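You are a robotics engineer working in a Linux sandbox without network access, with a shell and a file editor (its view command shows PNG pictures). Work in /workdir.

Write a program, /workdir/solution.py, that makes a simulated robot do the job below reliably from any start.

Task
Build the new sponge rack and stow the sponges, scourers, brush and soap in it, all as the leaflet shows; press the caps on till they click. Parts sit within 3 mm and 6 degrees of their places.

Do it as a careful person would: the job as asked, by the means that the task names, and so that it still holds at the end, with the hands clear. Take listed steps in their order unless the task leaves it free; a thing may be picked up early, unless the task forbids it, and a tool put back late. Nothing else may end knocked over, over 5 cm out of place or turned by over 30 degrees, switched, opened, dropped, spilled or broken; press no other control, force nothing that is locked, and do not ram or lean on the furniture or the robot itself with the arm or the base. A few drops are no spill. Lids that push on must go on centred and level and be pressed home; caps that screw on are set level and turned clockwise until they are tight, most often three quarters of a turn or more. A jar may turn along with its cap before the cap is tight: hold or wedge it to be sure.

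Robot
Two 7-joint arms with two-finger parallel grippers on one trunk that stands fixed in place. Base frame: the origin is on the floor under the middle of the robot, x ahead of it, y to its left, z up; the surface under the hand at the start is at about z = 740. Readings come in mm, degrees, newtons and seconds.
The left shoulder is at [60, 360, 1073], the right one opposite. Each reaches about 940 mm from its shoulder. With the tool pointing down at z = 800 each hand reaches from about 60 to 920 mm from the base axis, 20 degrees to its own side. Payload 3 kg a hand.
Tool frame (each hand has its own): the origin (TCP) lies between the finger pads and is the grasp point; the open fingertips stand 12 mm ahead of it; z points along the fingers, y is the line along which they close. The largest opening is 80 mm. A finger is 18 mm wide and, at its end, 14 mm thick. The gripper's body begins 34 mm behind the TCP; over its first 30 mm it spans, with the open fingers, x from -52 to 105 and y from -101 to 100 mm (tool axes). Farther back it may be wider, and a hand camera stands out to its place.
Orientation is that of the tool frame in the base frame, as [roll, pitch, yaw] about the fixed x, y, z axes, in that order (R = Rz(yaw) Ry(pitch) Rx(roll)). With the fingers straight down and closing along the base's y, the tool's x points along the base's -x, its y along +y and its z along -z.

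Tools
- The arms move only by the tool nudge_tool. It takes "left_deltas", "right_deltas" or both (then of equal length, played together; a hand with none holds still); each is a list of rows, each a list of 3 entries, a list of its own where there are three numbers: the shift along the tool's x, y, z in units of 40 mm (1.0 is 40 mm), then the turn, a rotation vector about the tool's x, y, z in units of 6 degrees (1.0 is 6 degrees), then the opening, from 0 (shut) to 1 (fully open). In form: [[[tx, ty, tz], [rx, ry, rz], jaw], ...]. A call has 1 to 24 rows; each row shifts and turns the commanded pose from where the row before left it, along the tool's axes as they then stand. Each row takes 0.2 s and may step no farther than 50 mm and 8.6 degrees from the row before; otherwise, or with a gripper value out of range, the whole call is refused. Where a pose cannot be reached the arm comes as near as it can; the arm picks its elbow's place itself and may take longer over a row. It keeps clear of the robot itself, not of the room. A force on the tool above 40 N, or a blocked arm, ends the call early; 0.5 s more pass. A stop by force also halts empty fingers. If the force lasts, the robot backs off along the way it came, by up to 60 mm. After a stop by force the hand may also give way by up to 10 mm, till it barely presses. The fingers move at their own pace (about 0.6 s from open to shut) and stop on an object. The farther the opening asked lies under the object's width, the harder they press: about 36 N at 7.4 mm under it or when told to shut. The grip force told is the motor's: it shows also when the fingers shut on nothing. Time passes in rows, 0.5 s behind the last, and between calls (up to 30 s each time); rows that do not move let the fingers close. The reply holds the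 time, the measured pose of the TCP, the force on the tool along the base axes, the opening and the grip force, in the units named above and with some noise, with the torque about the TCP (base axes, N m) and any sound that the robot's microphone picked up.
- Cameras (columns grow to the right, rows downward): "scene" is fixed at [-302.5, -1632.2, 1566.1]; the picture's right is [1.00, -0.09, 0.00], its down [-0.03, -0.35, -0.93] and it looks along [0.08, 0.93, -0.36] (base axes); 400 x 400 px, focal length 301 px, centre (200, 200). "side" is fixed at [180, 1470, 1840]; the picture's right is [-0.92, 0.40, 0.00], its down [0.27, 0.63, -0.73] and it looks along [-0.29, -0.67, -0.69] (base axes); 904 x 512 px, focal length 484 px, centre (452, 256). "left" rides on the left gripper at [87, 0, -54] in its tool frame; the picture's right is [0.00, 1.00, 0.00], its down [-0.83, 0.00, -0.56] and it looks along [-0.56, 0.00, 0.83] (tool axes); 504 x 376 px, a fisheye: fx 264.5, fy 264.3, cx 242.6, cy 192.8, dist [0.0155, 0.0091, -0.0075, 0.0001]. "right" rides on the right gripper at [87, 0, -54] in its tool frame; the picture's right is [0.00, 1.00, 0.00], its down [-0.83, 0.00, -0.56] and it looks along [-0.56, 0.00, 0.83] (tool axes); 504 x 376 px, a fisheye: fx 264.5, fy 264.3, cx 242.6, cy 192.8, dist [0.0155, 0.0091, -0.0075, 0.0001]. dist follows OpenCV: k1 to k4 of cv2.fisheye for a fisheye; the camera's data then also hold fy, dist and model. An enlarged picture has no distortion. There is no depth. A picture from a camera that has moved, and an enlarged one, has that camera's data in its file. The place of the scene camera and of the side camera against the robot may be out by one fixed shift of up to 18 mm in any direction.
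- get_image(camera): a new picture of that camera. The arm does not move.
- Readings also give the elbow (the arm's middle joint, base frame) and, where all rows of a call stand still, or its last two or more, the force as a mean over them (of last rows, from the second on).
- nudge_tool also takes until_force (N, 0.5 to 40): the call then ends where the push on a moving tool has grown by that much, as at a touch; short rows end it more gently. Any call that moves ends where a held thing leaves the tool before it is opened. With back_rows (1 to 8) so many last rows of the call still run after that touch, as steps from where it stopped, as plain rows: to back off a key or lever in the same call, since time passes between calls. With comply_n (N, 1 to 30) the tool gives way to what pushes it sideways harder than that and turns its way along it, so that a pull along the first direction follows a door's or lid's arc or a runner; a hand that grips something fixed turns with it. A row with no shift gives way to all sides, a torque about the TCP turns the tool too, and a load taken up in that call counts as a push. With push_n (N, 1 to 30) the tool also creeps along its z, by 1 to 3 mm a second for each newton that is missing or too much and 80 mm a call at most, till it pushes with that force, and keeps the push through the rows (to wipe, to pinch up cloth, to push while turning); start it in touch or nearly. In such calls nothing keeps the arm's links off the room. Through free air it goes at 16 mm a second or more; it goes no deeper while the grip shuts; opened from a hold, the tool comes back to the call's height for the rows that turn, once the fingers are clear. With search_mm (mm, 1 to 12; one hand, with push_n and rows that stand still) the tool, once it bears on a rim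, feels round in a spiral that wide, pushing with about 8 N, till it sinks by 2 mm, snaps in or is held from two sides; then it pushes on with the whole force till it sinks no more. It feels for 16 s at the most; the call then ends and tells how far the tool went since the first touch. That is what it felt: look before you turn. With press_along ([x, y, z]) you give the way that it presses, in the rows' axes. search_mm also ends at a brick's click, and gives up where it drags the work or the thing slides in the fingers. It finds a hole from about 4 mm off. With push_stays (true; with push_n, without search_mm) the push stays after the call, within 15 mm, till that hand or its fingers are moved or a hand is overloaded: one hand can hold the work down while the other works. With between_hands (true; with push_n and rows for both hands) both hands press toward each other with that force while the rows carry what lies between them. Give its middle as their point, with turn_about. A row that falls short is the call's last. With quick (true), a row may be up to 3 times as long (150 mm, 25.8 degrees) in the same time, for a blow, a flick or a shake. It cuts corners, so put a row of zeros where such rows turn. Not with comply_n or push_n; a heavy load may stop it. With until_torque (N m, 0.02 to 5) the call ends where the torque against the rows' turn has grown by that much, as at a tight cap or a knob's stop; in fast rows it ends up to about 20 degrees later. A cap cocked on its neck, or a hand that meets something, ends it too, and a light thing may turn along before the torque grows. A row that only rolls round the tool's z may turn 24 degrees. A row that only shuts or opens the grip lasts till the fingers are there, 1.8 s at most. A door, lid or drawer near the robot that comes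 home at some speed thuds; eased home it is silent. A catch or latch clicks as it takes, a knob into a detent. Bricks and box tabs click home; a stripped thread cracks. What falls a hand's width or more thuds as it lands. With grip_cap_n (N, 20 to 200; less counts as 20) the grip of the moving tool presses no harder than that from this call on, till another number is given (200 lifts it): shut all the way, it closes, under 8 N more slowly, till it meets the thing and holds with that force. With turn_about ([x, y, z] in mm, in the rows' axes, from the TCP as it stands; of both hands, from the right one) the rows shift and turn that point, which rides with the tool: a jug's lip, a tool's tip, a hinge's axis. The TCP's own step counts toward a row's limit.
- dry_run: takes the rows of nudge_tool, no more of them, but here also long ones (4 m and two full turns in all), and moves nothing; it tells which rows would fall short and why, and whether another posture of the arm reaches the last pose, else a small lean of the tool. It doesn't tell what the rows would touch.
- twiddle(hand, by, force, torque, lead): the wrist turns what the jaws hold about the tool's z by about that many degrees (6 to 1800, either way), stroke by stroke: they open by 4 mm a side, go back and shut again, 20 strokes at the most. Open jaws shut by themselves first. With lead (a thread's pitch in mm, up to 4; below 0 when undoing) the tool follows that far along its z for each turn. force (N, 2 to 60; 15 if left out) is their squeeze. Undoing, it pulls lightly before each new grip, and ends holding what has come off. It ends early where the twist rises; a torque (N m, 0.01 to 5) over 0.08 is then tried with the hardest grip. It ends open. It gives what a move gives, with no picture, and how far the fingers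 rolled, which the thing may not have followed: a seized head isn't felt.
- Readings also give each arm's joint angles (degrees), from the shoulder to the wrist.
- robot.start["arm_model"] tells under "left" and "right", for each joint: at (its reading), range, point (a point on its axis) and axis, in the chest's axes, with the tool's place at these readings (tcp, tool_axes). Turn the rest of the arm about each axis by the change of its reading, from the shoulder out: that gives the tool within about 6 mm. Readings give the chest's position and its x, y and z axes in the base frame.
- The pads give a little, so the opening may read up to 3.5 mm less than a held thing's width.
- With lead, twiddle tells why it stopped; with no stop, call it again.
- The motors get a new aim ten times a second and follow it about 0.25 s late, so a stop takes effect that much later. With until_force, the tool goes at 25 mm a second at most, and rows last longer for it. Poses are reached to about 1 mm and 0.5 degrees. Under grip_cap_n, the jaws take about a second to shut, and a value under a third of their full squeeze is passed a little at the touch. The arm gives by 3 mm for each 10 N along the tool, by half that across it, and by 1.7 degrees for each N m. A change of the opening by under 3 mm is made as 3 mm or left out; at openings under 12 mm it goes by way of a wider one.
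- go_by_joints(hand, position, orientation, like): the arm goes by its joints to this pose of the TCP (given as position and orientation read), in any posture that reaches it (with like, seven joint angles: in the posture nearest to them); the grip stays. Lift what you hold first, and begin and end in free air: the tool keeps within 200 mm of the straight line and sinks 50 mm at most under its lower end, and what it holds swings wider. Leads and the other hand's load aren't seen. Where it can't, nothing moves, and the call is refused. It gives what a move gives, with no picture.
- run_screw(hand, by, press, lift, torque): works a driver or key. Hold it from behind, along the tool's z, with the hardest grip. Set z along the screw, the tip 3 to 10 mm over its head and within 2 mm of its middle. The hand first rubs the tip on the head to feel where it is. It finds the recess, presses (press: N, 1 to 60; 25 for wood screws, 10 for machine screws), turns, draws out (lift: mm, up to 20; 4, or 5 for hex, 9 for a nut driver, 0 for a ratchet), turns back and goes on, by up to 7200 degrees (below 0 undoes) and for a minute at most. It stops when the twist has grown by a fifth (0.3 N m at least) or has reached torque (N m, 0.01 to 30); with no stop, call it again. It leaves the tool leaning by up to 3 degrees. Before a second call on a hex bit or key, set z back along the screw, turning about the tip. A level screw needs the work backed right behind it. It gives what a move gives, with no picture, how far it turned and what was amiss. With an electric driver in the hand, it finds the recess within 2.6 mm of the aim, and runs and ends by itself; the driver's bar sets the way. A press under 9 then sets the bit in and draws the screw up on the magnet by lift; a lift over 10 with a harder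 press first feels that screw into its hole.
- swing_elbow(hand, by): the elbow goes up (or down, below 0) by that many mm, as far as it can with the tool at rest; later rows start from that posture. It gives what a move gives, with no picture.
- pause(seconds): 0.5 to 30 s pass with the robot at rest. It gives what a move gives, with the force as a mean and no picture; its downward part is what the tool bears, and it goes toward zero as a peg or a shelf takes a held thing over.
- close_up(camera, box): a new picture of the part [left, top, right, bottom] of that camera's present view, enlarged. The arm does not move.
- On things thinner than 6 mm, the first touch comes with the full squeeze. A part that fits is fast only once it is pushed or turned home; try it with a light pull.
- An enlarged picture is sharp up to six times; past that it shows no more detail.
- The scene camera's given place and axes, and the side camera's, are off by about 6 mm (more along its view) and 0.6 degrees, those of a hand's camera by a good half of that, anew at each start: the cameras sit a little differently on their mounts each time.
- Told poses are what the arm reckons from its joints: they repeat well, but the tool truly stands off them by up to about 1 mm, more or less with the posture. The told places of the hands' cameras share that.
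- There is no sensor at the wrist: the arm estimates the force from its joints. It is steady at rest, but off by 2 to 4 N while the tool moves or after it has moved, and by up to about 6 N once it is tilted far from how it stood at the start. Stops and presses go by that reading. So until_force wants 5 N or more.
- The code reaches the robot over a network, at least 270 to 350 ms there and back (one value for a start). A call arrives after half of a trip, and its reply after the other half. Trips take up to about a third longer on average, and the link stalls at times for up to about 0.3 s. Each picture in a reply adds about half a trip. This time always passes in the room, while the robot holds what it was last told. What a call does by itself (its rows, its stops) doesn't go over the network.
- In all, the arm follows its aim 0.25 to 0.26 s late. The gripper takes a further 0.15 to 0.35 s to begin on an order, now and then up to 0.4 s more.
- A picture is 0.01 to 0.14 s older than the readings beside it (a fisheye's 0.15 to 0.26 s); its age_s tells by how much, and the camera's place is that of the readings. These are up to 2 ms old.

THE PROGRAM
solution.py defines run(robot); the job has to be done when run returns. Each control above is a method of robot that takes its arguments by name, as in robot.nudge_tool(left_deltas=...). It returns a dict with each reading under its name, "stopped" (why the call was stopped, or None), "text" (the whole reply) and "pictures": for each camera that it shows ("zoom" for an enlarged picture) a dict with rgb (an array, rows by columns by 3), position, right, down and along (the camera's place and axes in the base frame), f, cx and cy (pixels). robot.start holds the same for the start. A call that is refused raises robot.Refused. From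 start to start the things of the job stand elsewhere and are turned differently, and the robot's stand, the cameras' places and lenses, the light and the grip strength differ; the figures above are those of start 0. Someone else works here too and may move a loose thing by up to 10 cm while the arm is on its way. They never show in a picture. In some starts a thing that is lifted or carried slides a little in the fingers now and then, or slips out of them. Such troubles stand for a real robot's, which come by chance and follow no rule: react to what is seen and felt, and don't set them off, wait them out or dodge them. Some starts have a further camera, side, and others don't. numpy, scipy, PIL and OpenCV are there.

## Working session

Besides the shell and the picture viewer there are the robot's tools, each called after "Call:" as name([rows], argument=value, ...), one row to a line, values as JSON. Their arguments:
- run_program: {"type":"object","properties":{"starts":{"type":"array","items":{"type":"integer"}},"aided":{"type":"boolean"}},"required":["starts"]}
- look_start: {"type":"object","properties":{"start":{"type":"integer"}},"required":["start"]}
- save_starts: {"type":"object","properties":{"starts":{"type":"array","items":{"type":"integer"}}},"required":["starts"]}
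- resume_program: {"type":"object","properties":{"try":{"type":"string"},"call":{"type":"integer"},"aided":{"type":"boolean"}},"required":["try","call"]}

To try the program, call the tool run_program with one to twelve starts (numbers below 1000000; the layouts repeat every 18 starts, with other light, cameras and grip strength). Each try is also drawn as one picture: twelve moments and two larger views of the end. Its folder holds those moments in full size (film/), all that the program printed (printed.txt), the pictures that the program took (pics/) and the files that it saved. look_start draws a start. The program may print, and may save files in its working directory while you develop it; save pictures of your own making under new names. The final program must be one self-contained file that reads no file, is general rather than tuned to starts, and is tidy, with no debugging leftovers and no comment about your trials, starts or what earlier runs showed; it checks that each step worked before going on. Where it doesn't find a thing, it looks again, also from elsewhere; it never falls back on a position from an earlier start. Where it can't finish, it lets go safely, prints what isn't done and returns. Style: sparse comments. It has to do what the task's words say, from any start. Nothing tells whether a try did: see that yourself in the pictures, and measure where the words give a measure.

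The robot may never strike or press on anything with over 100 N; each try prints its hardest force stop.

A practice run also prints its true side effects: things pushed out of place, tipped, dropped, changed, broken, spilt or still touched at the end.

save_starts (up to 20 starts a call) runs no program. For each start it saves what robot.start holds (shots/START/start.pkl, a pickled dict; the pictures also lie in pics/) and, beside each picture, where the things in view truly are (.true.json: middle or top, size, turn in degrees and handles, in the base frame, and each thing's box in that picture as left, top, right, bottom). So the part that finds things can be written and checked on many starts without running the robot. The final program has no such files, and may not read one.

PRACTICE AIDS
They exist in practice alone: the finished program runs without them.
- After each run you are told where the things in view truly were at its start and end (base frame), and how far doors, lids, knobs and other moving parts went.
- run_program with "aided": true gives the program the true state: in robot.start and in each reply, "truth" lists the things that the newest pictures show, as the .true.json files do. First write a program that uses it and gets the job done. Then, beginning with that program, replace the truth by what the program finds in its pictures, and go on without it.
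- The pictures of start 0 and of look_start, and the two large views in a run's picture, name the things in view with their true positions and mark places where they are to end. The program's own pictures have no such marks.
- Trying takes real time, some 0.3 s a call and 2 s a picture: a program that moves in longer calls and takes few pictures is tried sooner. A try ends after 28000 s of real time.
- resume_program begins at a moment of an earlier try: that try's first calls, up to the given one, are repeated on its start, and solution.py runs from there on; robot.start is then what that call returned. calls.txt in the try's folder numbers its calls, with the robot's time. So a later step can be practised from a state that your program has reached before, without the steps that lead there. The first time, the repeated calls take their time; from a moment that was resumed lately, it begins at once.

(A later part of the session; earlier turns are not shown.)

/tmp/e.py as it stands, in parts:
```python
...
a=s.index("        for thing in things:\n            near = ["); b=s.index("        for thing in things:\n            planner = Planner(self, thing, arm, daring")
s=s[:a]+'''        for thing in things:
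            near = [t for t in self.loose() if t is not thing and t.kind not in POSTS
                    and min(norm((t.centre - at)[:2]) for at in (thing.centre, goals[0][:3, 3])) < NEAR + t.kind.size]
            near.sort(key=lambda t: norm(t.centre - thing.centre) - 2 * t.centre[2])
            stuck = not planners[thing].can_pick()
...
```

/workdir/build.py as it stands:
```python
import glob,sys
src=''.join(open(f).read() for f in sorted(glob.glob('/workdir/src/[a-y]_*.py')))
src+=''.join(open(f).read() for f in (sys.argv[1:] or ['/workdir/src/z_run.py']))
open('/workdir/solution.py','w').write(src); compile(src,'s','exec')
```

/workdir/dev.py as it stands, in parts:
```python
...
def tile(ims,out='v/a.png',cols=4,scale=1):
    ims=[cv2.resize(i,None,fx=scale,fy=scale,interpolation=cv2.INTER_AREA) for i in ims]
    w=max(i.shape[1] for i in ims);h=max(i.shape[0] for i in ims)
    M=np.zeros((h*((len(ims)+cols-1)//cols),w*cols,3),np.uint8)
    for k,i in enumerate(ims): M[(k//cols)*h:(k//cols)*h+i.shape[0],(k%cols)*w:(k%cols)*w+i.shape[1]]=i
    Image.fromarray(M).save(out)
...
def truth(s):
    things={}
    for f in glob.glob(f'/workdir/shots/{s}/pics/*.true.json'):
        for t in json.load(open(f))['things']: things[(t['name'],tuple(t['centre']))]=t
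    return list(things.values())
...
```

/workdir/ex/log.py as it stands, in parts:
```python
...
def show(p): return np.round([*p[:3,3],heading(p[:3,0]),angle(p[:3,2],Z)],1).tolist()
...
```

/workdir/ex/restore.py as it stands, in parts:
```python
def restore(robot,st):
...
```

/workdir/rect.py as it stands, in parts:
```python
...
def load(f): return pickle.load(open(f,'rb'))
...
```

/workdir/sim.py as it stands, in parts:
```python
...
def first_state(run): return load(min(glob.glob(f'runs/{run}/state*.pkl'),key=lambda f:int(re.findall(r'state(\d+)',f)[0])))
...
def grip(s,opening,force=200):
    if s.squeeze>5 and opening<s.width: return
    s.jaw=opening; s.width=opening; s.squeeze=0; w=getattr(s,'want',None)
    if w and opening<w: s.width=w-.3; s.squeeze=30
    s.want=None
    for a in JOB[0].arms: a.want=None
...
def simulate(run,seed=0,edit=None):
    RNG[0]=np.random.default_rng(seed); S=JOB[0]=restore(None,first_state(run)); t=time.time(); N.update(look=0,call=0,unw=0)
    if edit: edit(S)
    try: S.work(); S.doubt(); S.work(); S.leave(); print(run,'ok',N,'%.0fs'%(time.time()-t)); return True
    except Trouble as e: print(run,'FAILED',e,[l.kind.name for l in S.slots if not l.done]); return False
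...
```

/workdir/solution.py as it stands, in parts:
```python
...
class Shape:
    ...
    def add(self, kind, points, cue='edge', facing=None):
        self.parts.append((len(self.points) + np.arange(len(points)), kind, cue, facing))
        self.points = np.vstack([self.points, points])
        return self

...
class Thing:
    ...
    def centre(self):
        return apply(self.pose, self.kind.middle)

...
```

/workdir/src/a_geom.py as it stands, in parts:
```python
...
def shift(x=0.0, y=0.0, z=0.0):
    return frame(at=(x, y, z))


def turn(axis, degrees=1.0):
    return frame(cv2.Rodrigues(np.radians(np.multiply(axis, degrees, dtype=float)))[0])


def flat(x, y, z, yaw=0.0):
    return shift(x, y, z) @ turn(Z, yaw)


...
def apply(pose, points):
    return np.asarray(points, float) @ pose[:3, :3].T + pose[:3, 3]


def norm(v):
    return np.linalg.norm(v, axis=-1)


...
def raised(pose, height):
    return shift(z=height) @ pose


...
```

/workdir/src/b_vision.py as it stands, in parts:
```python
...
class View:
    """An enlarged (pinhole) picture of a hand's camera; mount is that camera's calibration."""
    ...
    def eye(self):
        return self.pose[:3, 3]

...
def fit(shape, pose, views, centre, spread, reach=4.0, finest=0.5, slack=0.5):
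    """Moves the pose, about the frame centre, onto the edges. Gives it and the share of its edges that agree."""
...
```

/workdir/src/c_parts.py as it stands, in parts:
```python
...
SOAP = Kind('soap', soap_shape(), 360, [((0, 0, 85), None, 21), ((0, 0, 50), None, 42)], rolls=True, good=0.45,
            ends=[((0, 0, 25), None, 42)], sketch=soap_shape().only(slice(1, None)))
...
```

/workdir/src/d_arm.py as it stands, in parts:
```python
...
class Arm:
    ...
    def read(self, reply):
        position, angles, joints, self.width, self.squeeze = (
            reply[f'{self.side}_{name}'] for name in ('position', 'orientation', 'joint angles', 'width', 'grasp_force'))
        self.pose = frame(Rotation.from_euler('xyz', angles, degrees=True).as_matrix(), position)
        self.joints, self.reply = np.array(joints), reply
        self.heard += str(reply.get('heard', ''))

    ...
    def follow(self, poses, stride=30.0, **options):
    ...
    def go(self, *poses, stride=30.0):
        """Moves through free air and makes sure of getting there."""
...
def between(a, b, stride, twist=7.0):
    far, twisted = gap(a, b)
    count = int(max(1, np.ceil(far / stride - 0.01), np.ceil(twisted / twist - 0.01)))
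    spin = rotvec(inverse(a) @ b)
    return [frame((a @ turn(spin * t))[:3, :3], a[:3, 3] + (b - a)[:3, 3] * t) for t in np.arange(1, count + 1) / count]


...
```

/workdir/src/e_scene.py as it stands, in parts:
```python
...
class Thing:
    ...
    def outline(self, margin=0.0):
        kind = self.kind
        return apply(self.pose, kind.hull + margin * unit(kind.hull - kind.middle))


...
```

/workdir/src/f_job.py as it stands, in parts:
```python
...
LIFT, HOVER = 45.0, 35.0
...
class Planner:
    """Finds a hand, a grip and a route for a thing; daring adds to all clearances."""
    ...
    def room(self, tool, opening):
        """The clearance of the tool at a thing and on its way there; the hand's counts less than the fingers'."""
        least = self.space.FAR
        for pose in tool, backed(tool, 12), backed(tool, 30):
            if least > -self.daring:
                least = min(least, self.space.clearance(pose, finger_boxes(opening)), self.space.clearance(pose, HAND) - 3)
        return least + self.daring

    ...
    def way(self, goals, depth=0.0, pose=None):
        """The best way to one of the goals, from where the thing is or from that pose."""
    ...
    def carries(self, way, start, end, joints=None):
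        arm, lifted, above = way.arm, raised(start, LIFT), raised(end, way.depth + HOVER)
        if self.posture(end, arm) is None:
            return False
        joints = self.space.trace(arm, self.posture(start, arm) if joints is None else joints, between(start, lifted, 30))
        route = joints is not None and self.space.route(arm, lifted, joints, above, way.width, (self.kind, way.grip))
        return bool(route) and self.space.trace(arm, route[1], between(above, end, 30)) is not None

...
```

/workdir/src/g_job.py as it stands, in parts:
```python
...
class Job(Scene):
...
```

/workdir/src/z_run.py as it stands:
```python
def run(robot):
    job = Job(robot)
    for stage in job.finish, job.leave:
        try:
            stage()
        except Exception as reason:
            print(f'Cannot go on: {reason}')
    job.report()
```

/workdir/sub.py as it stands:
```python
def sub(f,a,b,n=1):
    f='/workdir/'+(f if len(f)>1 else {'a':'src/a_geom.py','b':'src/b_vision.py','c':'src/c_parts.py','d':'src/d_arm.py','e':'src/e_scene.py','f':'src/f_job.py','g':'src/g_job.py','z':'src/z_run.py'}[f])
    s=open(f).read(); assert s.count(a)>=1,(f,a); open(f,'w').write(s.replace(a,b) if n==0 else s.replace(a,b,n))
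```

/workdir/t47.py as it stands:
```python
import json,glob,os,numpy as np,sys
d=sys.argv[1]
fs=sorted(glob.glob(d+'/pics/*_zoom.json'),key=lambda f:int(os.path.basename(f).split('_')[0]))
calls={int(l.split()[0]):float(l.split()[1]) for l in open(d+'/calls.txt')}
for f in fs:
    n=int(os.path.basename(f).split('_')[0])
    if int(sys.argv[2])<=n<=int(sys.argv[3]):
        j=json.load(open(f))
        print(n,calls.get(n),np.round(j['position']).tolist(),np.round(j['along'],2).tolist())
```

```bash
cd /workdir; for r in runs/029_* runs/031_*; do echo "== $r $(tail -1 $r/calls.txt)"; cut -c1-110 $r/printed.txt | uniq -c; done; cat dev.py; cat ex/restore.py
```

```text
== runs/029_start100 1174 2707.3 s nudge_tool
      1 The rack is built and filled.
== runs/029_start101 1101 2391.8 s nudge_tool
      1 The rack is built and filled.
== runs/029_start102 1332 2981.9 s nudge_tool
      1 the fingers do not get down to the drip pan; trying again
      1 the fingers have no proper hold of the sponge basket; trying again
      1 the red sponge has slipped out; trying again
      1 The rack is built and filled.
== runs/029_start103 1189 2770.0 s nudge_tool
      1 the green sponge is no longer where it was; trying again
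      1 the left arm was stopped: stopped in row 6 (left hand): the held thing left the tool; the commanded pose is no
      1 the right arm was stopped: stopped in row 6 (right hand): the held thing left the tool; the commanded pose is 
      1 The rack is built and filled.
== runs/029_start104 398 1039.8 s nudge_tool
      1 the left arm was stopped: stopped in row 6 (left hand): the held thing left the tool; the commanded pose is no
      3 no hand can bring the short post to its place; trying again
      1 Cannot go on: the short post will not go into its place
      1 Not done: the short post is not in the rack; the sponge basket is not in the rack; the yellow sponge is not in
== runs/029_start105 1064 2465.9 s nudge_tool
      1 the left arm was stopped: stopped in row 6 (left hand): the held thing left the tool; the commanded pose is no
      1 The rack is built and filled.
== runs/029_start106 1151 2755.9 s nudge_tool
      1 the left arm was stopped: stopped in row 1 (left hand): the held thing left the tool; the commanded pose is no
      1 The rack is built and filled.
== runs/029_start107 1110 2625.2 s nudge_tool
      1 the green sponge does not go down into its place; trying again
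      1 The rack is built and filled.
== runs/031_start108 1086 2524.4 s nudge_tool
      1 The rack is built and filled.
== runs/031_start109 1165 2808.6 s nudge_tool
      1 the left arm stands badly for carrying the drip pan; trying again
      1 the cap does not go down into its place; trying again
      1 The rack is built and filled.
== runs/031_start110 1222 2780.1 s nudge_tool
      1 the left arm stands badly for carrying the drip pan; trying again
      1 the brush basket does not go down into its place; trying again
      1 the cap does not go down into its place; trying again
      1 The rack is built and filled.
== runs/031_start111 2472 5201.2 s nudge_tool
      1 the left arm was stopped: stopped in row 11 (left hand): the held thing left the tool; the commanded pose is n
      1 the left arm was stopped: stopped in row 6 (left hand): the held thing left the tool; the commanded pose is no
      4 the brush is not to be found; trying again
      1 Cannot go on: the brush will not go into its place
      1 Not done: the brush is not in the rack
== runs/031_start112 1059 2518.8 s nudge_tool
      1 The rack is built and filled.
== runs/031_start113 1108 2701.0 s nudge_tool
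      2 the left arm stands badly for carrying the drip pan; trying again
      1 The rack is built and filled.
== runs/031_start114 1184 2853.1 s nudge_tool
      1 the red sponge is no longer where it was; trying again
      1 The rack is built and filled.
== runs/031_start115 1063 2479.8 s nudge_tool
      1 the fingers do not get down to the red sponge; trying again
      1 The rack is built and filled.
import glob,pickle,json,os,sys,time
for _f in sorted(glob.glob('/workdir/src/[a-y]_*.py')): exec(compile(open(_f).read(),_f,'exec'))
from PIL import Image
np.set_printoptions(suppress=True,linewidth=200)
def load(f): return pickle.load(open(f,'rb'))
def tile(ims,out='v/a.png',cols=4,scale=1):
    ims=[cv2.resize(i,None,fx=scale,fy=scale,interpolation=cv2.INTER_AREA) for i in ims]
    w=max(i.shape[1] for i in ims);h=max(i.shape[0] for i in ims)
    M=np.zeros((h*((len(ims)+cols-1)//cols),w*cols,3),np.uint8)
    for k,i in enumerate(ims): M[(k//cols)*h:(k//cols)*h+i.shape[0],(k%cols)*w:(k%cols)*w+i.shape[1]]=i
    Image.fromarray(M).save(out)
def draw(view,items,label='',spacing=4):
    im=np.clip(255*(view.rgb/230.)**0.8,0,255).astype(np.uint8)
    for shape,pose in items:
        P=apply(pose,shape.points)
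        for a,b,s,cue,n in shape.edges(view,pose,spacing):
            for u in view.project(P[a]+(P[b]-P[a])*s[:,None]): im[int(np.clip(round(u[1]),0,im.shape[0]-1)),int(np.clip(round(u[0]),0,im.shape[1]-1))]=(255,0,60)
    cv2.putText(im,label,(3,14),0,.5,(255,255,0)); return im
def show(p): return np.round([*p[:3,3],heading(p[:3,0]),angle(p[:3,2],Z)],1).tolist()
def truth(s):
    things={}
    for f in glob.glob(f'/workdir/shots/{s}/pics/*.true.json'):
        for t in json.load(open(f))['things']: things[(t['name'],tuple(t['centre']))]=t
    return list(things.values())
def unpack(d):
    v=View.__new__(View); v.__dict__.update(d); v.cues={}
    if v.rgb.ndim<3: v.rgb=cv2.imdecode(v.rgb,1); v.free=cv2.imdecode(v.free,0)
    return v
KINDS={k.name:k for k in STOCK+[BASE,LEAFLET]}
def restore(robot,st):
    S=Job.__new__(Job); S.arms=[Arm.__new__(Arm) for _ in range(2)]; S.left,S.right=S.arms
    for a,d,l in zip(S.arms,st['arms'],st['lens']): a.__dict__.update(d); a.lens=l; a.robot=robot; a.reply={}
    S.base,S.leaflet,S.stock=Thing(BASE),Thing(LEAFLET),[Thing(k) for k in STOCK]
    for t,(p,pl) in zip([S.base,S.leaflet]+S.stock,st['things']): t.pose,t.placed=p,pl
    S.mats,S.fixed=st['mats'],st['fixed']; S.clearings=st.get('clearings',6); bad=[k for k,m in enumerate(S.mats) if m[1].max()>200]; S.mats=[m for k,m in enumerate(S.mats) if k not in bad]; S.fixed=[m for k,m in enumerate(S.fixed) if k not in bad]; S.active=getattr(S,st['active']); S.hold=None
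    S.clicked={S.stock[k] for k in st['clicked']}; S.steps=leaflet_steps(S.base); S.slots=sum(S.steps,[])
    for l,(k,n,d) in zip(S.slots,st['slots']): l.thing,l.tries,l.done=(None if k is None else S.stock[k]),n,d
    for l,a in zip(S.slots,st.get('allow',[])): l.allowance=a
    for l,a in zip(S.slots,st.get('placings',[])): l.efforts=a
    return S
```

```bash
cd /workdir; python - <<'E'
import json,glob,os,numpy as np
d='runs/031_start111'
fs=sorted(glob.glob(d+'/pics/*_zoom.json'),key=lambda f:int(os.path.basename(f).split('_')[0]))
t=np.array([575,348,923.])
for f in fs:
    j=json.load(open(f)); p=np.array(j['position']); a=np.array(j['along']); r=t-p
    u=j['cx']+j['f']*(r@j['right'])/(r@a); v=j['cy']+j['f']*(r@j['down'])/(r@a)
    n=int(os.path.basename(f).split('_')[0])
    if n>1150 and np.linalg.norm(r)<330 and np.degrees(np.arccos(r@a/np.linalg.norm(r)))<8: print(n,p.round(),a.round(2),round(u),round(v))
E
sed -n 1,80p src/b_vision.py
```

```text
1878 [ 516.  412. 1048.] [ 0.38 -0.41 -0.83] 266 182
2306 [ 569.  232. 1072.] [ 0.    0.56 -0.83] 225 530
2328 [ 501.  214. 1059.] [ 0.38  0.66 -0.65] 265 599
# ---------------------------------------------------------------- pictures and edge fitting

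def contrast(a, b, floor=-1.0):
    return np.maximum((a - b) / (a + b + 20), floor)


CUES = {
    'dark': lambda r, g, b: -0.4 * np.log(r + g + b + 60),
    'light': lambda r, g, b: 0.6 * np.log(r + g + b + 60),
    'edge': lambda r, g, b: 0.5 * np.log(np.dstack([r, g, b]) + 20),
    'red': lambda r, g, b: contrast(r, np.maximum(g, b), 0.17),
    'green': lambda r, g, b: contrast(g, np.maximum(r, b), 0.08),
    'blue': lambda r, g, b: contrast(b, np.maximum(r, g), 0.11),
    'yellow': lambda r, g, b: contrast(np.minimum(r, g), b, 0.2),
    'teal': lambda r, g, b: contrast(np.minimum(g, b), r, 0.11),
    'wood': lambda r, g, b: contrast(r, b, 0.13),
}


class View:
    """An enlarged (pinhole) picture of a hand's camera; mount is that camera's calibration."""

    def __init__(self, picture, mount, distance):
        self.rgb = picture['rgb']
        self.f = picture['f']
        self.centre = np.array([picture['cx'], picture['cy']]) - 0.5
        axes = Rotation.from_matrix(np.column_stack([picture[k] for k in ('right', 'down', 'along')]))
        self.told = frame(axes.as_matrix(), picture['position'])
        self.mount = mount
        self.detail = self.f / distance
        self.cues = {}
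        self.free = np.ones(self.rgb.shape[:2], np.uint8)

    @property
    def pose(self):
        return self.told @ self.mount

    @property
    def eye(self):
        return self.pose[:3, 3]

    def project(self, points):
        local = apply(inverse(self.pose), points)
        return local[..., :2] / np.maximum(local[..., 2:], 1.0) * self.f + self.centre

    def on_plane(self, pixels, z):
        pixels = np.asarray(pixels, float)
        rays = np.concatenate([(pixels - self.centre) / self.f, np.ones_like(pixels[..., :1])], -1)
        rays = rays @ self.pose[:3, :3].T
        return self.eye + rays * (z - self.eye[2]) / np.minimum(rays[..., 2:], -1e-3)

    def scale(self, points):
        """Pixels to the millimetre."""
        return self.f / np.maximum((points - self.eye) @ self.pose[:3, 2], 20)

    def sharpen(self, parts):
        """Doubles the detail with enlarged parts of the same view."""
        self.rgb = cv2.resize(self.rgb, None, fx=2, fy=2)
        self.free = cv2.resize(self.free, None, fx=2, fy=2)
        self.f, self.centre, self.detail = 2 * self.f, 2 * self.centre + 0.5, 2 * self.detail
        total, weights = 8 * np.float32(self.rgb), np.full((*self.free.shape, 1), 8.0)
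        for part in parts:
            corners = box((0, part.rgb.shape[1] - 1), (0, part.rgb.shape[0] - 1), (0,))[:, :2]
            rays = np.column_stack([(corners - part.centre) / part.f, np.ones(4)]) * 500
            warp = cv2.getPerspectiveTransform(np.float32(corners), np.float32(self.project(apply(part.pose, rays))))
            inner = ndimage.distance_transform_cdt(np.pad(part.free[1:-1, 1:-1], 1)).astype(np.float32)
            rgb, weight = (cv2.warpPerspective(image, warp, self.free.shape[::-1]) for image in (part.rgb, inner))
            gain = self.rgb[weight > 1].mean(0) / (rgb[weight > 1].mean(0) + 1e-3)
            total += rgb * gain * weight[..., None]
            weights += weight[..., None]
        self.rgb = np.uint8(np.clip(total / weights + 0.5, 0, 255))

    def hide(self, corners):
        """Leaves out what a convex body covers."""
        hull = cv2.convexHull(np.clip(self.project(corners), -9000, 9000).astype(np.int32))
        cv2.fillConvexPoly(self.free, hull, 0)

    def without(self, bodies):
        other = copy.copy(self)
        other.free = self.free.copy()
```

```bash
cd /workdir; python t47.py runs/031_start111 2280 2345 | sed 's/\.0,/,/g; s/\.0]/]/g' | awk '{printf "%s | ", $0; if (NR%2==0) print ""}'; echo; python t47.py runs/031_start111 1855 1895 | sed 's/\.0,/,/g; s/\.0]/]/g'| awk '{printf "%s | ", $0; if (NR%2==0) print ""}'
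```

```text
2281 4793.5 [458, 409, 1162] [0.56, 0, -0.83] | 2282 4799.7 [458, 409, 1162] [0.56, 0, -0.83] | 
2283 4803.0 [458, 409, 1162] [0.56, 0, -0.83] | 2284 4807.6 [458, 409, 1162] [0.56, 0, -0.83] | 
2285 4807.9 [458, 409, 1162] [0.56, 0, -0.83] | 2287 4809.1 [295, 869, 946] [0.56, 0, -0.83] | 
2289 4810.1 [380, 776, 942] [-0, 0.76, -0.65] | 2291 4813.3 [388, 776, 934] [-0, 0.76, -0.65] | 
2293 4814.4 [294, 869, 935] [0.76, 0, -0.66] | 2295 4815.5 [273, 873, 936] [0.76, 0, -0.66] | 
2297 4819.2 [366, 967, 936] [0.01, -0.75, -0.66] | 2299 4820.4 [606, 965, 935] [0, -0.75, -0.66] | 
2301 4821.6 [514, 872, 936] [0.76, 0, -0.65] | 2304 4826.5 [476, 316, 1066] [0.76, 0, -0.65] | 
2306 4827.6 [569, 232, 1072] [0, 0.56, -0.83] | 2309 4833.0 [723, 270, 975] [-0.76, 0, -0.65] | 
2311 4833.9 [764, 359, 976] [-0.65, -0.38, -0.66] | 2313 4835.0 [495, 870, 1070] [-0.65, -0.38, -0.66] | 
2315 4839.3 [367, 904, 1069] [0.38, -0.66, -0.65] | 2317 4840.2 [550, 939, 963] [0.38, -0.65, -0.66] | 
2319 4841.3 [678, 904, 963] [-0.65, -0.38, -0.66] | 2321 4851.1 [433, 950, 936] [-0.38, -0.65, -0.66] | 
2323 4852.6 [307, 916, 936] [0.65, -0.38, -0.66] | 2326 4866.5 [473, 336, 1064] [0.49, -0.28, -0.83] | 
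2328 4871.3 [501, 214, 1059] [0.38, 0.66, -0.65] | 2331 4875.8 [418, -310, 1391] [0.09, -0.15, -0.98] | 
2332 4880.3 [418, -310, 1391] [0.09, -0.15, -0.98] | 2333 4880.7 [418, -310, 1391] [0.09, -0.15, -0.98] | 
2334 4882.8 [418, -310, 1391] [0.09, -0.15, -0.98] | 2335 4883.2 [418, -310, 1391] [0.09, -0.15, -0.98] | 
2337 4888.0 [419, -130, 1391] [0.09, -0.15, -0.98] | 2338 4904.9 [419, -130, 1391] [0.09, -0.15, -0.98] | 
2339 4905.2 [419, -130, 1391] [0.09, -0.15, -0.98] | 2340 4911.4 [419, -130, 1391] [0.09, -0.15, -0.98] | 
2341 4916.0 [419, -130, 1391] [0.09, -0.15, -0.98] | 2343 4920.0 [419, 50, 1392] [0.09, -0.15, -0.98] | 
2344 4920.4 [419, 50, 1392] [0.09, -0.15, -0.98] | 2345 4924.8 [419, 50, 1392] [0.09, -0.15, -0.98] | 

1855 3989.6 [427, 262, 1181] [0.57, 0, -0.82] | 1857 3990.4 [527, -148, 996] [0.56, -0, -0.83] | 
1859 3991.5 [623, -42, 991] [-0, -0.76, -0.65] | 1866 3997.8 [562, -84, 939] [0.39, -0.4, -0.83] | 
1869 4002.1 [562, -84, 890] [0.39, -0.4, -0.83] | 1874 4006.8 [563, -84, 935] [0.39, -0.4, -0.83] | 
1878 4008.9 [516, 412, 1048] [0.38, -0.41, -0.83] | 1887 4025.6 [528, 431, 1119] [0.28, -0.49, -0.83] | 
1889 4030.4 [671, 347, 1119] [-0.56, 0, -0.83] | 1893 4039.3 [473, -329, 1207] [0.17, 0, -0.98] | 
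1894 4047.1 [473, -329, 1207] [0.17, 0, -0.98] | 1895 4047.4 [473, -329, 1207] [0.17, 0, -0.98] | 
```

```bash
cd /workdir; cat > t48.py <<'E'
exec(open('dev.py').read())
def view(run,n,dist=200):
    j=json.load(open(f'runs/{run}/pics/{n:03d}_zoom.json')); j['rgb']=np.array(Image.open(f'runs/{run}/pics/{n:03d}_zoom.png').convert('RGB'))
    return View(j,np.eye(4),dist)
if __name__=='__main__':
    vs=[view('031_start111',n) for n in (1857,1859,1866,1869,1874,1878,1887,1889)]
    ims=[cv2.resize(v.rgb,None,fx=380/max(v.rgb.shape),fy=380/max(v.rgb.shape)) for v in vs]
    tile([np.clip(255*(i/200.)**.8,0,255).astype(np.uint8) for i in ims],'v/a.png',4)
E
python t48.py
```

```text
(no output)
```

View /workdir/v/a.png

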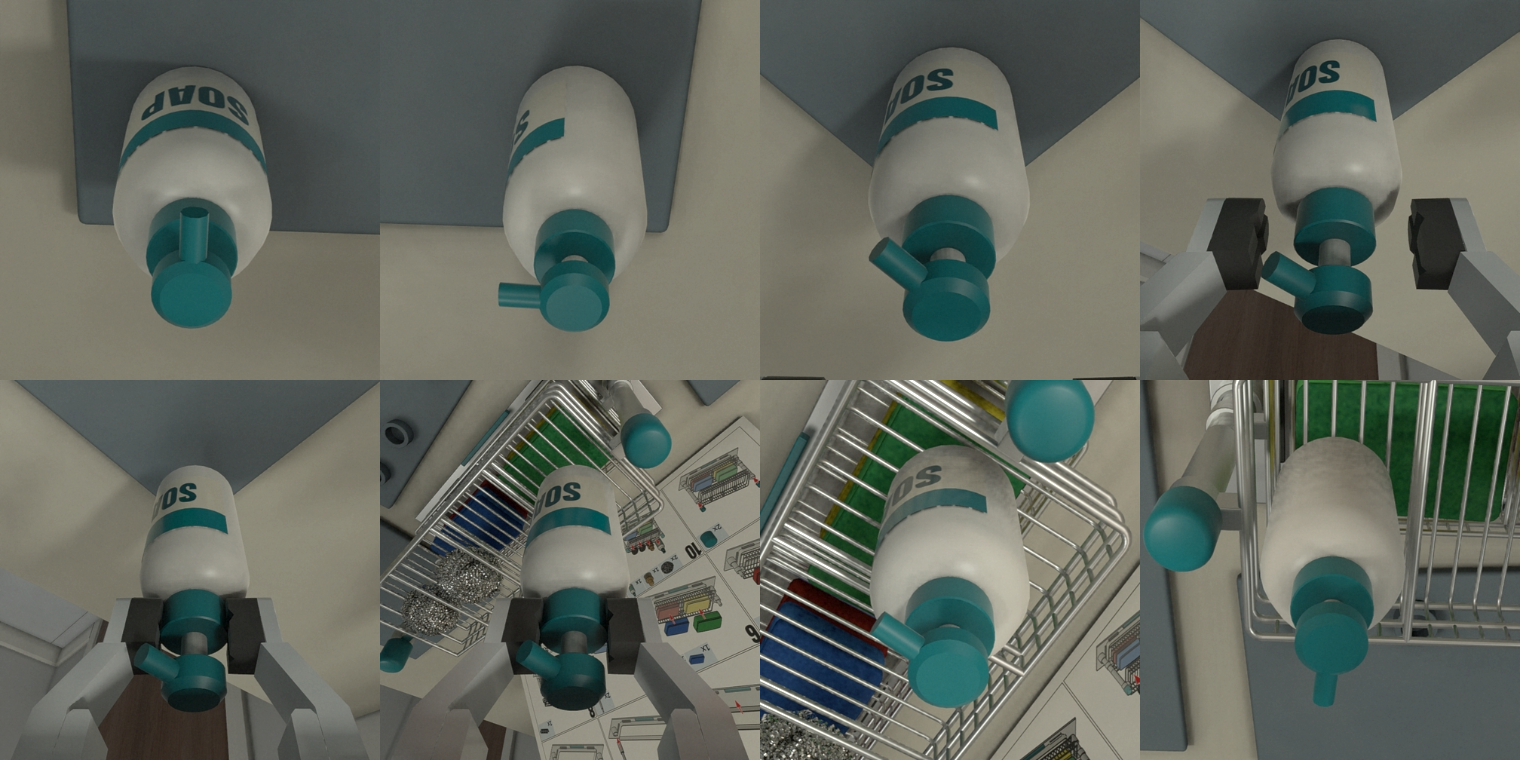

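```bash
cd /workdir; cat > t49.py <<'E'
exec(open('t48.py').read().split("if __name__")[0])
t=[t for t in truth(111) if 'soap' in t['name']][0]; print(t)
def f(ns,guess):
    vs=[view('031_start111',n) for n in ns]
    out=[]
    for v in vs:
        best=None
        for dy in (-6,0,6):
            p=guess@turn(Z,dy)
            for r in (9,4,2):
                p,s=fit(SOAP.shape,p,[v],shift(*apply(p,SOAP.middle)),[r,r,r,0.3,0.3,8],r,0.5)
            if best is None or s>best[1]: best=p,s
        out.append((show(best[0]),round(best[1],2)))
    print(ns,out)
g=flat(*t['centre'][:2],t['foot_top_z'][0],t['yaw'])
f((1857,1859,1866,1869),g)
f((1874,),raised(g,45))
f((1878,),flat(575,348,872+35,-92))
f((1887,1889),flat(575,348,872,-92))
E
python t49.py; sed -n '/^def adjust/,/^def prominence/p' src/b_vision.py
```

```text
{'name': 'soap dispenser', 'centre': [623.0, -148.0, 801.0], 'size': [42.0, 42.0, 103.0], 'yaw': -92.0, 'tilt': 0, 'foot_top_z': [750.0, 853.0], 'box': [-10, 203, 32, 253]}
(1857, 1859, 1866, 1869) [([619.3, -149.8, 750.8, -91.8, 0.2], np.float64(0.89)), ([620.1, -143.5, 749.5, -90.9, 0.2], np.float64(0.82)), ([618.5, -146.8, 750.4, -92.0, 0.1], np.float64(0.86)), ([619.1, -147.0, 750.2, -89.3, 0.0], np.float64(0.78))]
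(1874,) [([619.4, -146.9, 794.5, -88.7, 0.4], np.float64(0.64))]
(1878,) [([571.5, 348.3, 908.4, -96.7, 0.3], np.float64(0.58))]
(1887, 1889) [([570.7, 349.6, 873.9, -98.0, 0.1], np.float64(0.87)), ([578.3, 350.9, 872.6, -97.0, 0.2], np.float64(0.84))]
def adjust(sights, spread, reach, finest, rounds=6):
    """Finds the numbers that draw shapes onto the pictures' edges; spread says how large each is likely to be.

    A sight is (shape, view, the shape's pose as a function of the numbers, the view's own likely offset).
    Gives the numbers and the share of the edges that agree, all sides of a shape counting alike.
    """
    free, count = np.flatnonzero(spread), np.count_nonzero(spread)
    prior = np.diag(1 / np.concatenate([np.array(spread)[free], *[(slack, slack, 0.15) for *_, slack in sights]]) ** 2)
    v, own = np.zeros(len(spread)), np.zeros((len(sights), 3))
    for near in np.geomspace(reach, finest, rounds):
        misfits, slopes, weights, votes = [], [], [], []
        for k, (shape, view, place, _) in enumerate(sights):
            offset = shift(*view.pose[:3, :2] @ own[k, :2])
            match = Match(shape, offset @ place(v), view, near)
            misfit = match.misfits(offset @ place(v))
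            slope = np.zeros((len(misfit), len(prior)))
            for column, step in enumerate(np.eye(len(v))[free]):
                slope[:, column] = (match.misfits(offset @ place(v + 0.01 * step)) - misfit) / 0.01
            slope[:, count + 3 * k:count + 3 * k + 3] = np.column_stack([match.normals, np.ones(len(misfit))])
            misfits.append(misfit + own[k, 2])
            slopes.append(slope)
            weights.append(match.weights)
            votes.append(evenly(match.normals))
        r, jacobian, weight, vote = map(np.concatenate, (misfits, slopes, weights, votes))
        step = np.zeros(len(prior))
        for _ in range(6):
            weighted = jacobian.T * weight / (1 + (2 * (r + jacobian @ step) / near) ** 2) ** 1.5 / (0.4 + near) ** 2
            step = -np.linalg.solve(weighted @ jacobian + prior, weighted @ r + prior @ np.append(v[free], own))
        v[free] += step[:count]
        own += step[count:].reshape(-1, 3)
    return v, (weight * (abs(r + jacobian @ step) < finest)) @ vote / max(vote.sum(), 2.5)


def evenly(normals):
    """Weights by which a long straight edge counts for little more than a short one."""
    ways = np.round(heading(normals.T) / 45).astype(int) % 8
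    return 1 / (np.bincount(ways, minlength=8)[ways] + 4)


def fit(shape, pose, views, centre, spread, reach=4.0, finest=0.5, slack=0.5):
    """Moves the pose, about the frame centre, onto the edges. Gives it and the share of its edges that agree."""
    def place(v):
        return varied(centre, v) @ inverse(centre) @ pose

    v, share = adjust([(shape, view, place, slack) for view in views], spread, reach, finest)
    return place(v), share


def prominence(shape, pose, view):
```

```bash
cd /workdir; cp -r src src_031; cp solution.py solution_031.py; cat sub.py; ls runs/*/state*.pkl 2>/dev/null | sed 's/\/state.*//; s/runs\///' | uniq | tr '\n' ' '; cat > t50.py <<'E'
exec(open('sim.py').read().split("if __name__")[0])
seen=set()
for r in sorted(glob.glob('runs/02[0-9]_*'),reverse=True):
    n=int(r.split('start')[1])%18
    if glob.glob(r+'/state*') and n not in seen:
        try: S=restore(None,first_state(r[5:]))
        except Exception as e: continue
        if any(l.done for l in S.slots) or not S.fixed: continue
        seen.add(n); rim=np.vstack(S.fixed)[:,0].min()
        print(n,r[5:],round(rim),[(t.kind.name,round(t.centre[0]-rim)) for t in S.stock if t.pose is not None and (t.kind.rolls or t.kind.ball) and t.centre[0]-rim<140])
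E
python t50.py
```

```text
def sub(f,a,b,n=1):
    f='/workdir/'+(f if len(f)>1 else {'a':'src/a_geom.py','b':'src/b_vision.py','c':'src/c_parts.py','d':'src/d_arm.py','e':'src/e_scene.py','f':'src/f_job.py','g':'src/g_job.py','z':'src/z_run.py'}[f])
    s=open(f).read(); assert s.count(a)>=1,(f,a); open(f,'w').write(s.replace(a,b) if n==0 else s.replace(a,b,n))
019_start11 019_start12 019_start16 019_start4 019_start5 019_start6 021_start10 021_start13 021_start14 021_start7 021_start8 021_start9 022_start13 022_start14 022_start15 022_start17 022_start22 022_start23 022_start24 022_start8 023_start15 023_start17 023_start19 023_start21 023_start29 023_start30 023_start34 023_start8 024_start36 024_start37 024_start38 024_start40 024_start43 024_start45 024_start46 024_start48 025_start37 025_start40 025_start41 025_start42 025_start44 025_start47 025_start48 025_start49 026_start18 026_start20 026_start25 026_start26 026_start27 026_start28 026_start31 026_start66 027_start32 027_start33 027_start35 027_start39 027_start52 027_start55 027_start58 027_start60 028_start54 028_start56 028_start57 028_start59 028_start61 028_start62 028_start64 028_start65 030_start104 030_start67 030_start68 030_start69 030_start70 030_start71 11 028_start65 367 [('brush', 50), ('cap', 48), ('tall post', 132), ('tall post', 126), ('short post', 128), ('short post', 130)]
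10 028_start64 273 [('brush', 27), ('cap', 52), ('cap', 10), ('tall post', 133), ('tall post', 133), ('short post', 133), ('short post', 133)]
8 028_start62 282 [('brush', 138), ('cap', 27), ('tall post', 124), ('tall post', 124), ('short post', 124), ('short post', 123)]
7 028_start61 322 [('brush', 36), ('cap', 31), ('tall post', 127), ('tall post', 124), ('short post', 125), ('short post', 126)]
5 028_start59 312 [('brush', 129), ('cap', 75), ('cap', 63)]
3 028_start57 323 [('brush', 2), ('cap', 63), ('cap', 139), ('tall post', 131), ('tall post', 126), ('short post', 130), ('short post', 128)]
2 028_start56 314 [('brush', 9), ('cap', 64), ('cap', 85)]
0 028_start54 314 [('brush', 11), ('cap', 64), ('cap', 75)]
6 027_start60 272 [('brush', -4), ('cap', 56), ('cap', 59), ('tall post', 136), ('tall post', 126), ('short post', 133), ('short post', 129)]
4 027_start58 322 [('brush', 46), ('cap', 52), ('cap', -1), ('tall post', 132), ('short post', 136)]
1 027_start55 258 [('brush', 17), ('cap', 15), ('cap', 75)]
16 027_start52 264 [('brush', 13), ('cap', 73), ('cap', 77)]
17 027_start35 261 [('brush', 50), ('cap', 69), ('cap', 38), ('tall post', 128), ('tall post', 129), ('short post', 129), ('short post', 129)]
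15 027_start33 328 [('cap', 34), ('tall post', 125), ('tall post', 125), ('short post', 125), ('short post', 125)]
14 027_start32 323 [('brush', 5), ('cap', 65), ('tall post', 138), ('short post', 140)]
12 026_start66 268 [('brush', 7), ('cap', 115), ('tall post', 138), ('tall post', 138), ('short post', 137), ('short post', 138)]
13 026_start31 377 [('brush', -2), ('cap', 75), ('cap', 33), ('tall post', 126), ('tall post', 132), ('short post', 130), ('short post', 128)]
9 026_start27 280 [('brush', 47), ('cap', 48), ('tall post', 126), ('tall post', 124), ('short post', 125), ('short post', 125)]
```

```bash
cd /workdir; cat > p.py <<'E'
from sub import sub
sub('f',"""NEAR = 135.0    # a thing""","""BRINK = 100.0   # a thing within this distance of the mats' near rim might roll off the table
NEAR = 135.0    # a thing""")
sub('g',"""        lifted = raised(arm.aim, LIFT)
        arm.follow([raised(arm.aim, 4)], 2)
        arm.grip(shut, 20 if kind.soft else 200)
        arm.go(lifted, stride=8)
""","""        ascent = self.ascent(thing, way)
        arm.follow([raised(arm.aim, 4)], 2)
        arm.grip(shut, 20 if kind.soft else 200)
        arm.go(*ascent, stride=8)

    def ascent(self, thing, way):
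        \"\"\"The way up for a thing just taken; a round one by the table's edge goes inward too, where there is room.\"\"\"
        arm, kind, planner = way.arm, thing.kind, Planner(self, thing, way.arm)
        inward = min(self.ground()[:, 0].min() - thing.centre[0], 20) + BRINK if kind.rolls or kind.ball else 0
        for distance in np.arange(inward, 15, -20):
            tool = shift(distance) @ arm.aim
            ends = raised(arm.aim, LIFT / 2), raised(tool, LIFT)
            if (all(planner.space.room(pose, arm.width, (kind, way.grip)) > 10 for pose in between(*ends, 8))
                    and planner.carries(way, tool, way.goal @ way.grip, arm.joints)):
                return ends
        return [raised(arm.aim, LIFT)]
""")
sub('g',"""        return norm(aside) < max(leeway, 4 * slot.guided) and high < (5 if slot.kind.soft else 3.8) * slack and turned < 6 * slack
""","""        return (norm(aside) < max(leeway, 4 * slot.guided) and high < (5 if slot.kind.soft else 3.8) * slack
                and turned < (2 * leeway if slot.kind is SOAP else 6 * slack))
""")
sub('e',"""    def space(self, *but""","""    def ground(self):
        \"\"\"Points that are known to lie over the table.\"\"\"
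        return np.vstack([*self.fixed, self.base.outline()])

    def space(self, *but""")
sub('f',"np.float32(np.vstack([*self.scene.fixed, self.scene.base.outline()])[:, :2])","np.float32(self.scene.ground()[:, :2])")
E
python p.py; python build.py; cat > t51.py <<'E'
exec(open('sim.py').read().split("if __name__")[0])
_a=Job.ascent
def a(s,thing,way):
    t=time.time(); r=_a(s,thing,way); want=min(s.ground()[:,0].min()-thing.centre[0],20)+BRINK
    if (thing.kind.rolls or thing.kind.ball) and want>15: print(f'  {thing.kind.name} {way.arm.side} want {want:.0f} got {(r[-1]-way.arm.aim)[0,3]:.0f} {time.time()-t:.1f}s',end=';')
    return r
Job.ascent=a
for r in sys.argv[1:]: simulate(r)
E
export OMP_NUM_THREADS=1 OPENBLAS_NUM_THREADS=1; (timeout 240 python t51.py 028_start57 028_start65 028_start64 028_start62 028_start61 028_start59 028_start56 028_start54 027_start60 > /tmp/a.txt 2>&1 &  timeout 240 python t51.py 027_start58 027_start55 027_start52 027_start35 027_start33 027_start32 026_start66 026_start31 026_start27 > /tmp/b.txt 2>&1; wait); cat /tmp/a.txt /tmp/b.txt
```

```text
(no output)
```

```bash
cd /workdir; cat >> t51.py <<'E'
E
sed -i 's/^for r in sys.argv\[1:\]: simulate(r)/def ed(S):\n    S.clearings=0\n    for l in S.slots[:11]:\n        t=next(t for t in S.stock if t.kind is l.kind and not t.placed); t.pose=l.goal; t.placed=True; l.thing=t; l.done=True\nScene.viewpoint=lambda s,arm,*a,**k: s.use(arm)\nJob.doubt=lambda s:None\nfor r in sys.argv[1:]: simulate(r,0,ed)/' t51.py; export OMP_NUM_THREADS=1 OPENBLAS_NUM_THREADS=1; (timeout 120 python -u t51.py 028_start57 028_start65 028_start64 028_start62 028_start61 028_start59 028_start56 028_start54 027_start60 > /tmp/a.txt 2>&1 &  timeout 120 python -u t51.py 027_start58 027_start55 027_start52 027_start35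 027_start33 027_start32 026_start66 026_start31 026_start27 > /tmp/b.txt 2>&1; wait); cat /tmp/a.txt /tmp/b.txt
```

```text
  cap left want 38 got 38 0.1s;  brush left want 98 got 98 0.1s;028_start57 ok {'look': 54, 'call': 85, 'unw': 0} 11s
  cap left want 53 got 53 0.1s;  brush right want 50 got 50 0.1s;028_start65 ok {'look': 54, 'call': 95, 'unw': 1} 14s
  cap left want 91 got 91 0.1s;  cap right want 48 got 48 0.0s;  brush right want 73 got 73 0.1s;028_start64 ok {'look': 54, 'call': 89, 'unw': 0} 8s
  cap left want 74 got 74 0.1s;   cap right DETOUR slant 45->57 open +8 room 1.7/4.6 part +6 grip [1.0, 16.0, 10.0]
028_start62 ok {'look': 61, 'call': 103, 'unw': 1} 41s
  cap right want 69 got 69 0.0s;  brush right want 64 got 64 0.1s;028_start61 ok {'look': 54, 'call': 92, 'unw': 0} 24s
  cap right want 26 got 26 0.1s;  cap right want 37 got 37 0.0s;   (ik fails) [317.7, -89.4, 845.8, -13.9, 135.0]
   (ik fails) [317.7, -89.4, 840.9, -13.9, 135.0]
   (ik fails) [317.7, -89.4, 836.1, -13.9, 135.0]
   (ik fails) [317.7, -89.4, 831.2, -13.9, 135.0]
   (ik fails) [317.7, -89.4, 826.4, -13.9, 135.0]
   (ik fails) [317.7, -89.4, 821.5, -13.9, 135.0]
   (ik fails) [317.7, -89.4, 816.7, -13.9, 135.0]
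   (ik fails) [317.7, -89.4, 811.8, -13.9, 135.0]
   (ik fails) [317.7, -89.4, 807.0, -13.9, 135.0]
   (ik fails) [317.7, -89.4, 802.1, -13.9, 135.0]
the right arm stands badly for carrying the cap; trying again
   (ik fails) [317.7, -89.4, 825.5, -13.9, 135.0]
   (ik fails) [319.1, -87.8, 948.1, -13.9, 150.0]
   (ik fails) [319.6, -87.3, 973.4, -13.9, 155.0]
   (ik fails) [320.1, -86.8, 998.7, -13.9, 160.0]
   (ik fails) [320.6, -86.3, 1024.0, -13.9, 165.0]
   (ik fails) [321.1, -85.8, 1049.4, -13.9, 170.0]
   (ik fails) [321.6, -85.3, 1074.7, -13.9, 175.0]
   (ik fails) [322.1, -84.8, 1100.0, -13.9, 180.0]
   (ik fails) [322.1, -84.8, 1100.0, -13.9, 180.0]
  cap right want 48 got 48 0.0s;  cap left want 101 got 101 0.1s;  brush right want 54 got 54 0.0s;027_start58 ok {'look': 59, 'call': 96, 'unw': 1} 16s
  cap left want 86 got 26 0.1s;  cap right want 25 got 25 0.0s;  brush right want 83 got 83 0.1s;027_start55 ok {'look': 54, 'call': 90, 'unw': 0} 23s
  cap right want 28 got 0 0.0s;  cap right want 23 got 23 0.0s;  brush right want 88 got 88 0.0s;   soap right DETOUR slant 30->60 open +20 room 13.2/11.0 part +30 grip [6.0, 2.0, 86.0]
027_start52 ok {'look': 61, 'call': 104, 'unw': 3} 22s
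  cap right want 32 got 32 0.1s;  cap right want 62 got 62 0.0s;  brush right want 50 got 50 0.1s;027_start35 ok {'look': 54, 'call': 87, 'unw': 0} 14s
  cap left want 67 got 67 0.1s;027_start33 ok {'look': 54, 'call': 93, 'unw': 0} 18s
  cap right want 36 got 36 0.1s;  brush right want 95 got 95 0.1s;
```

```bash
cd /workdir; export OMP_NUM_THREADS=1 OPENBLAS_NUM_THREADS=1; sed 's/^Job.doubt=/VERBOSE[0]=1\nJob.doubt=/' t51.py > t52.py; (timeout 50 python -u t52.py 028_start59 > /tmp/a.txt 2>&1 & timeout 50 python -u t51.py 028_start56 028_start54 027_start60 026_start31 > /tmp/b.txt 2>&1; wait); uniq -w 14 /tmp/a.txt | cut -c1-200; echo; cat /tmp/a.txt | grep -v "ik fails" | cut -c1-200; cat /tmp/b.txt
```

```text
  cap right want 26 got 26 0.1s;   cap right  slant 15->15 open +8 room 2.4/3.9 part +6 grip [-1.0, -1.0, 16.0]
   scourer right  slant 0->0 open +13 room 7.8/4.8 part +6 grip [-0.0, -0.0, 26.0]
   brush right  slant 0->0 open +20 room 25.0/10.0 part +6 grip [0.0, -0.0, 52.0]
   soap right  slant 0->0 open +20 room 25.0/25.0 part +6 grip [-0.0, 0.0, 88.0]
028_start59 ok {'look': 54, 'call': 93, 'unw': 0} 19s

  cap right want 26 got 26 0.1s;   cap right  slant 15->15 open +8 room 2.4/3.9 part +6 grip [-1.0, -1.0, 16.0]
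  cap right want 37 got 37 0.0s;   cap right  slant 15->15 open +13 room 5.7/5.8 part +6 grip [2.0, 0.0, 19.0]
   scourer right  slant 0->0 open +13 room 7.8/4.8 part +6 grip [-0.0, -0.0, 26.0]
   scourer right  slant 0->0 open +20 room 14.4/3.9 part +6 grip [-0.0, -0.0, 26.0]
   brush right  slant 0->0 open +20 room 25.0/10.0 part +6 grip [0.0, -0.0, 52.0]
   soap right  slant 0->0 open +20 room 25.0/25.0 part +6 grip [-0.0, 0.0, 88.0]
028_start59 ok {'look': 54, 'call': 93, 'unw': 0} 19s
  cap right want 37 got 37 0.1s;  cap right want 15 got 15 0.0s;  brush right want 91 got 91 0.1s;028_start56 ok {'look': 54, 'call': 96, 'unw': 2} 19s
  cap right want 37 got 37 0.1s;  cap right want 25 got 25 0.2s;  brush right want 89 got 89 0.1s;028_start54 ok {'look': 54, 'call': 95, 'unw': 1} 19s
  cap right want 45 got 45 0.0s;  cap right want 41 got 41 0.0s;
```

```bash
cd /workdir; python build.py; python -m pyflakes solution.py 2>&1 | head; python -c "import ast;ast.parse(open('solution.py').read())"; diff solution_031.py solution.py; pgrep -a python; df -h /workdir | tail -1
```

```text
python3.13: No module named pyflakes
1011a1012,1015
>     def ground(self):
>         """Points that are known to lie over the table."""
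>         return np.vstack([*self.fixed, self.base.outline()])
> 
1361a1366
> BRINK = 100.0   # a thing within this distance of the mats' near rim might roll off the table
1603c1608
<         ground = cv2.convexHull(np.float32(np.vstack([*self.scene.fixed, self.scene.base.outline()])[:, :2]))
---
>         ground = cv2.convexHull(np.float32(self.scene.ground()[:, :2]))
1748c1753
<         lifted = raised(arm.aim, LIFT)
---
>         ascent = self.ascent(thing, way)
1751c1756,1768
<         arm.go(lifted, stride=8)
---
>         arm.go(*ascent, stride=8)
> 
>     def ascent(self, thing, way):
>         """The way up for a thing just taken; a round one by the table's edge goes inward too, where there is room."""
>         arm, kind, planner = way.arm, thing.kind, Planner(self, thing, way.arm)
>         inward = min(self.ground()[:, 0].min() - thing.centre[0], 20) + BRINK if kind.rolls or kind.ball else 0
>         for distance in np.arange(inward, 15, -20):
>             tool = shift(distance) @ arm.aim
>             ends = raised(arm.aim, LIFT / 2), raised(tool, LIFT)
>             if (all(planner.space.room(pose, arm.width, (kind, way.grip)) > 10 for pose in between(*ends, 8))
>                     and planner.carries(way, tool, way.goal @ way.grip, arm.joints)):
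>                 return ends
>         return [raised(arm.aim, LIFT)]
1906c1923,1924
<         return norm(aside) < max(leeway, 4 * slot.guided) and high < (5 if slot.kind.soft else 3.8) * slack and turned < 6 * slack
---
>         return (norm(aside) < max(leeway, 4 * slot.guided) and high < (5 if slot.kind.soft else 3.8) * slack
>                 and turned < (2 * leeway if slot.kind is SOAP else 6 * slack))
/dev/vda        252G   22G   60G  27% /
```

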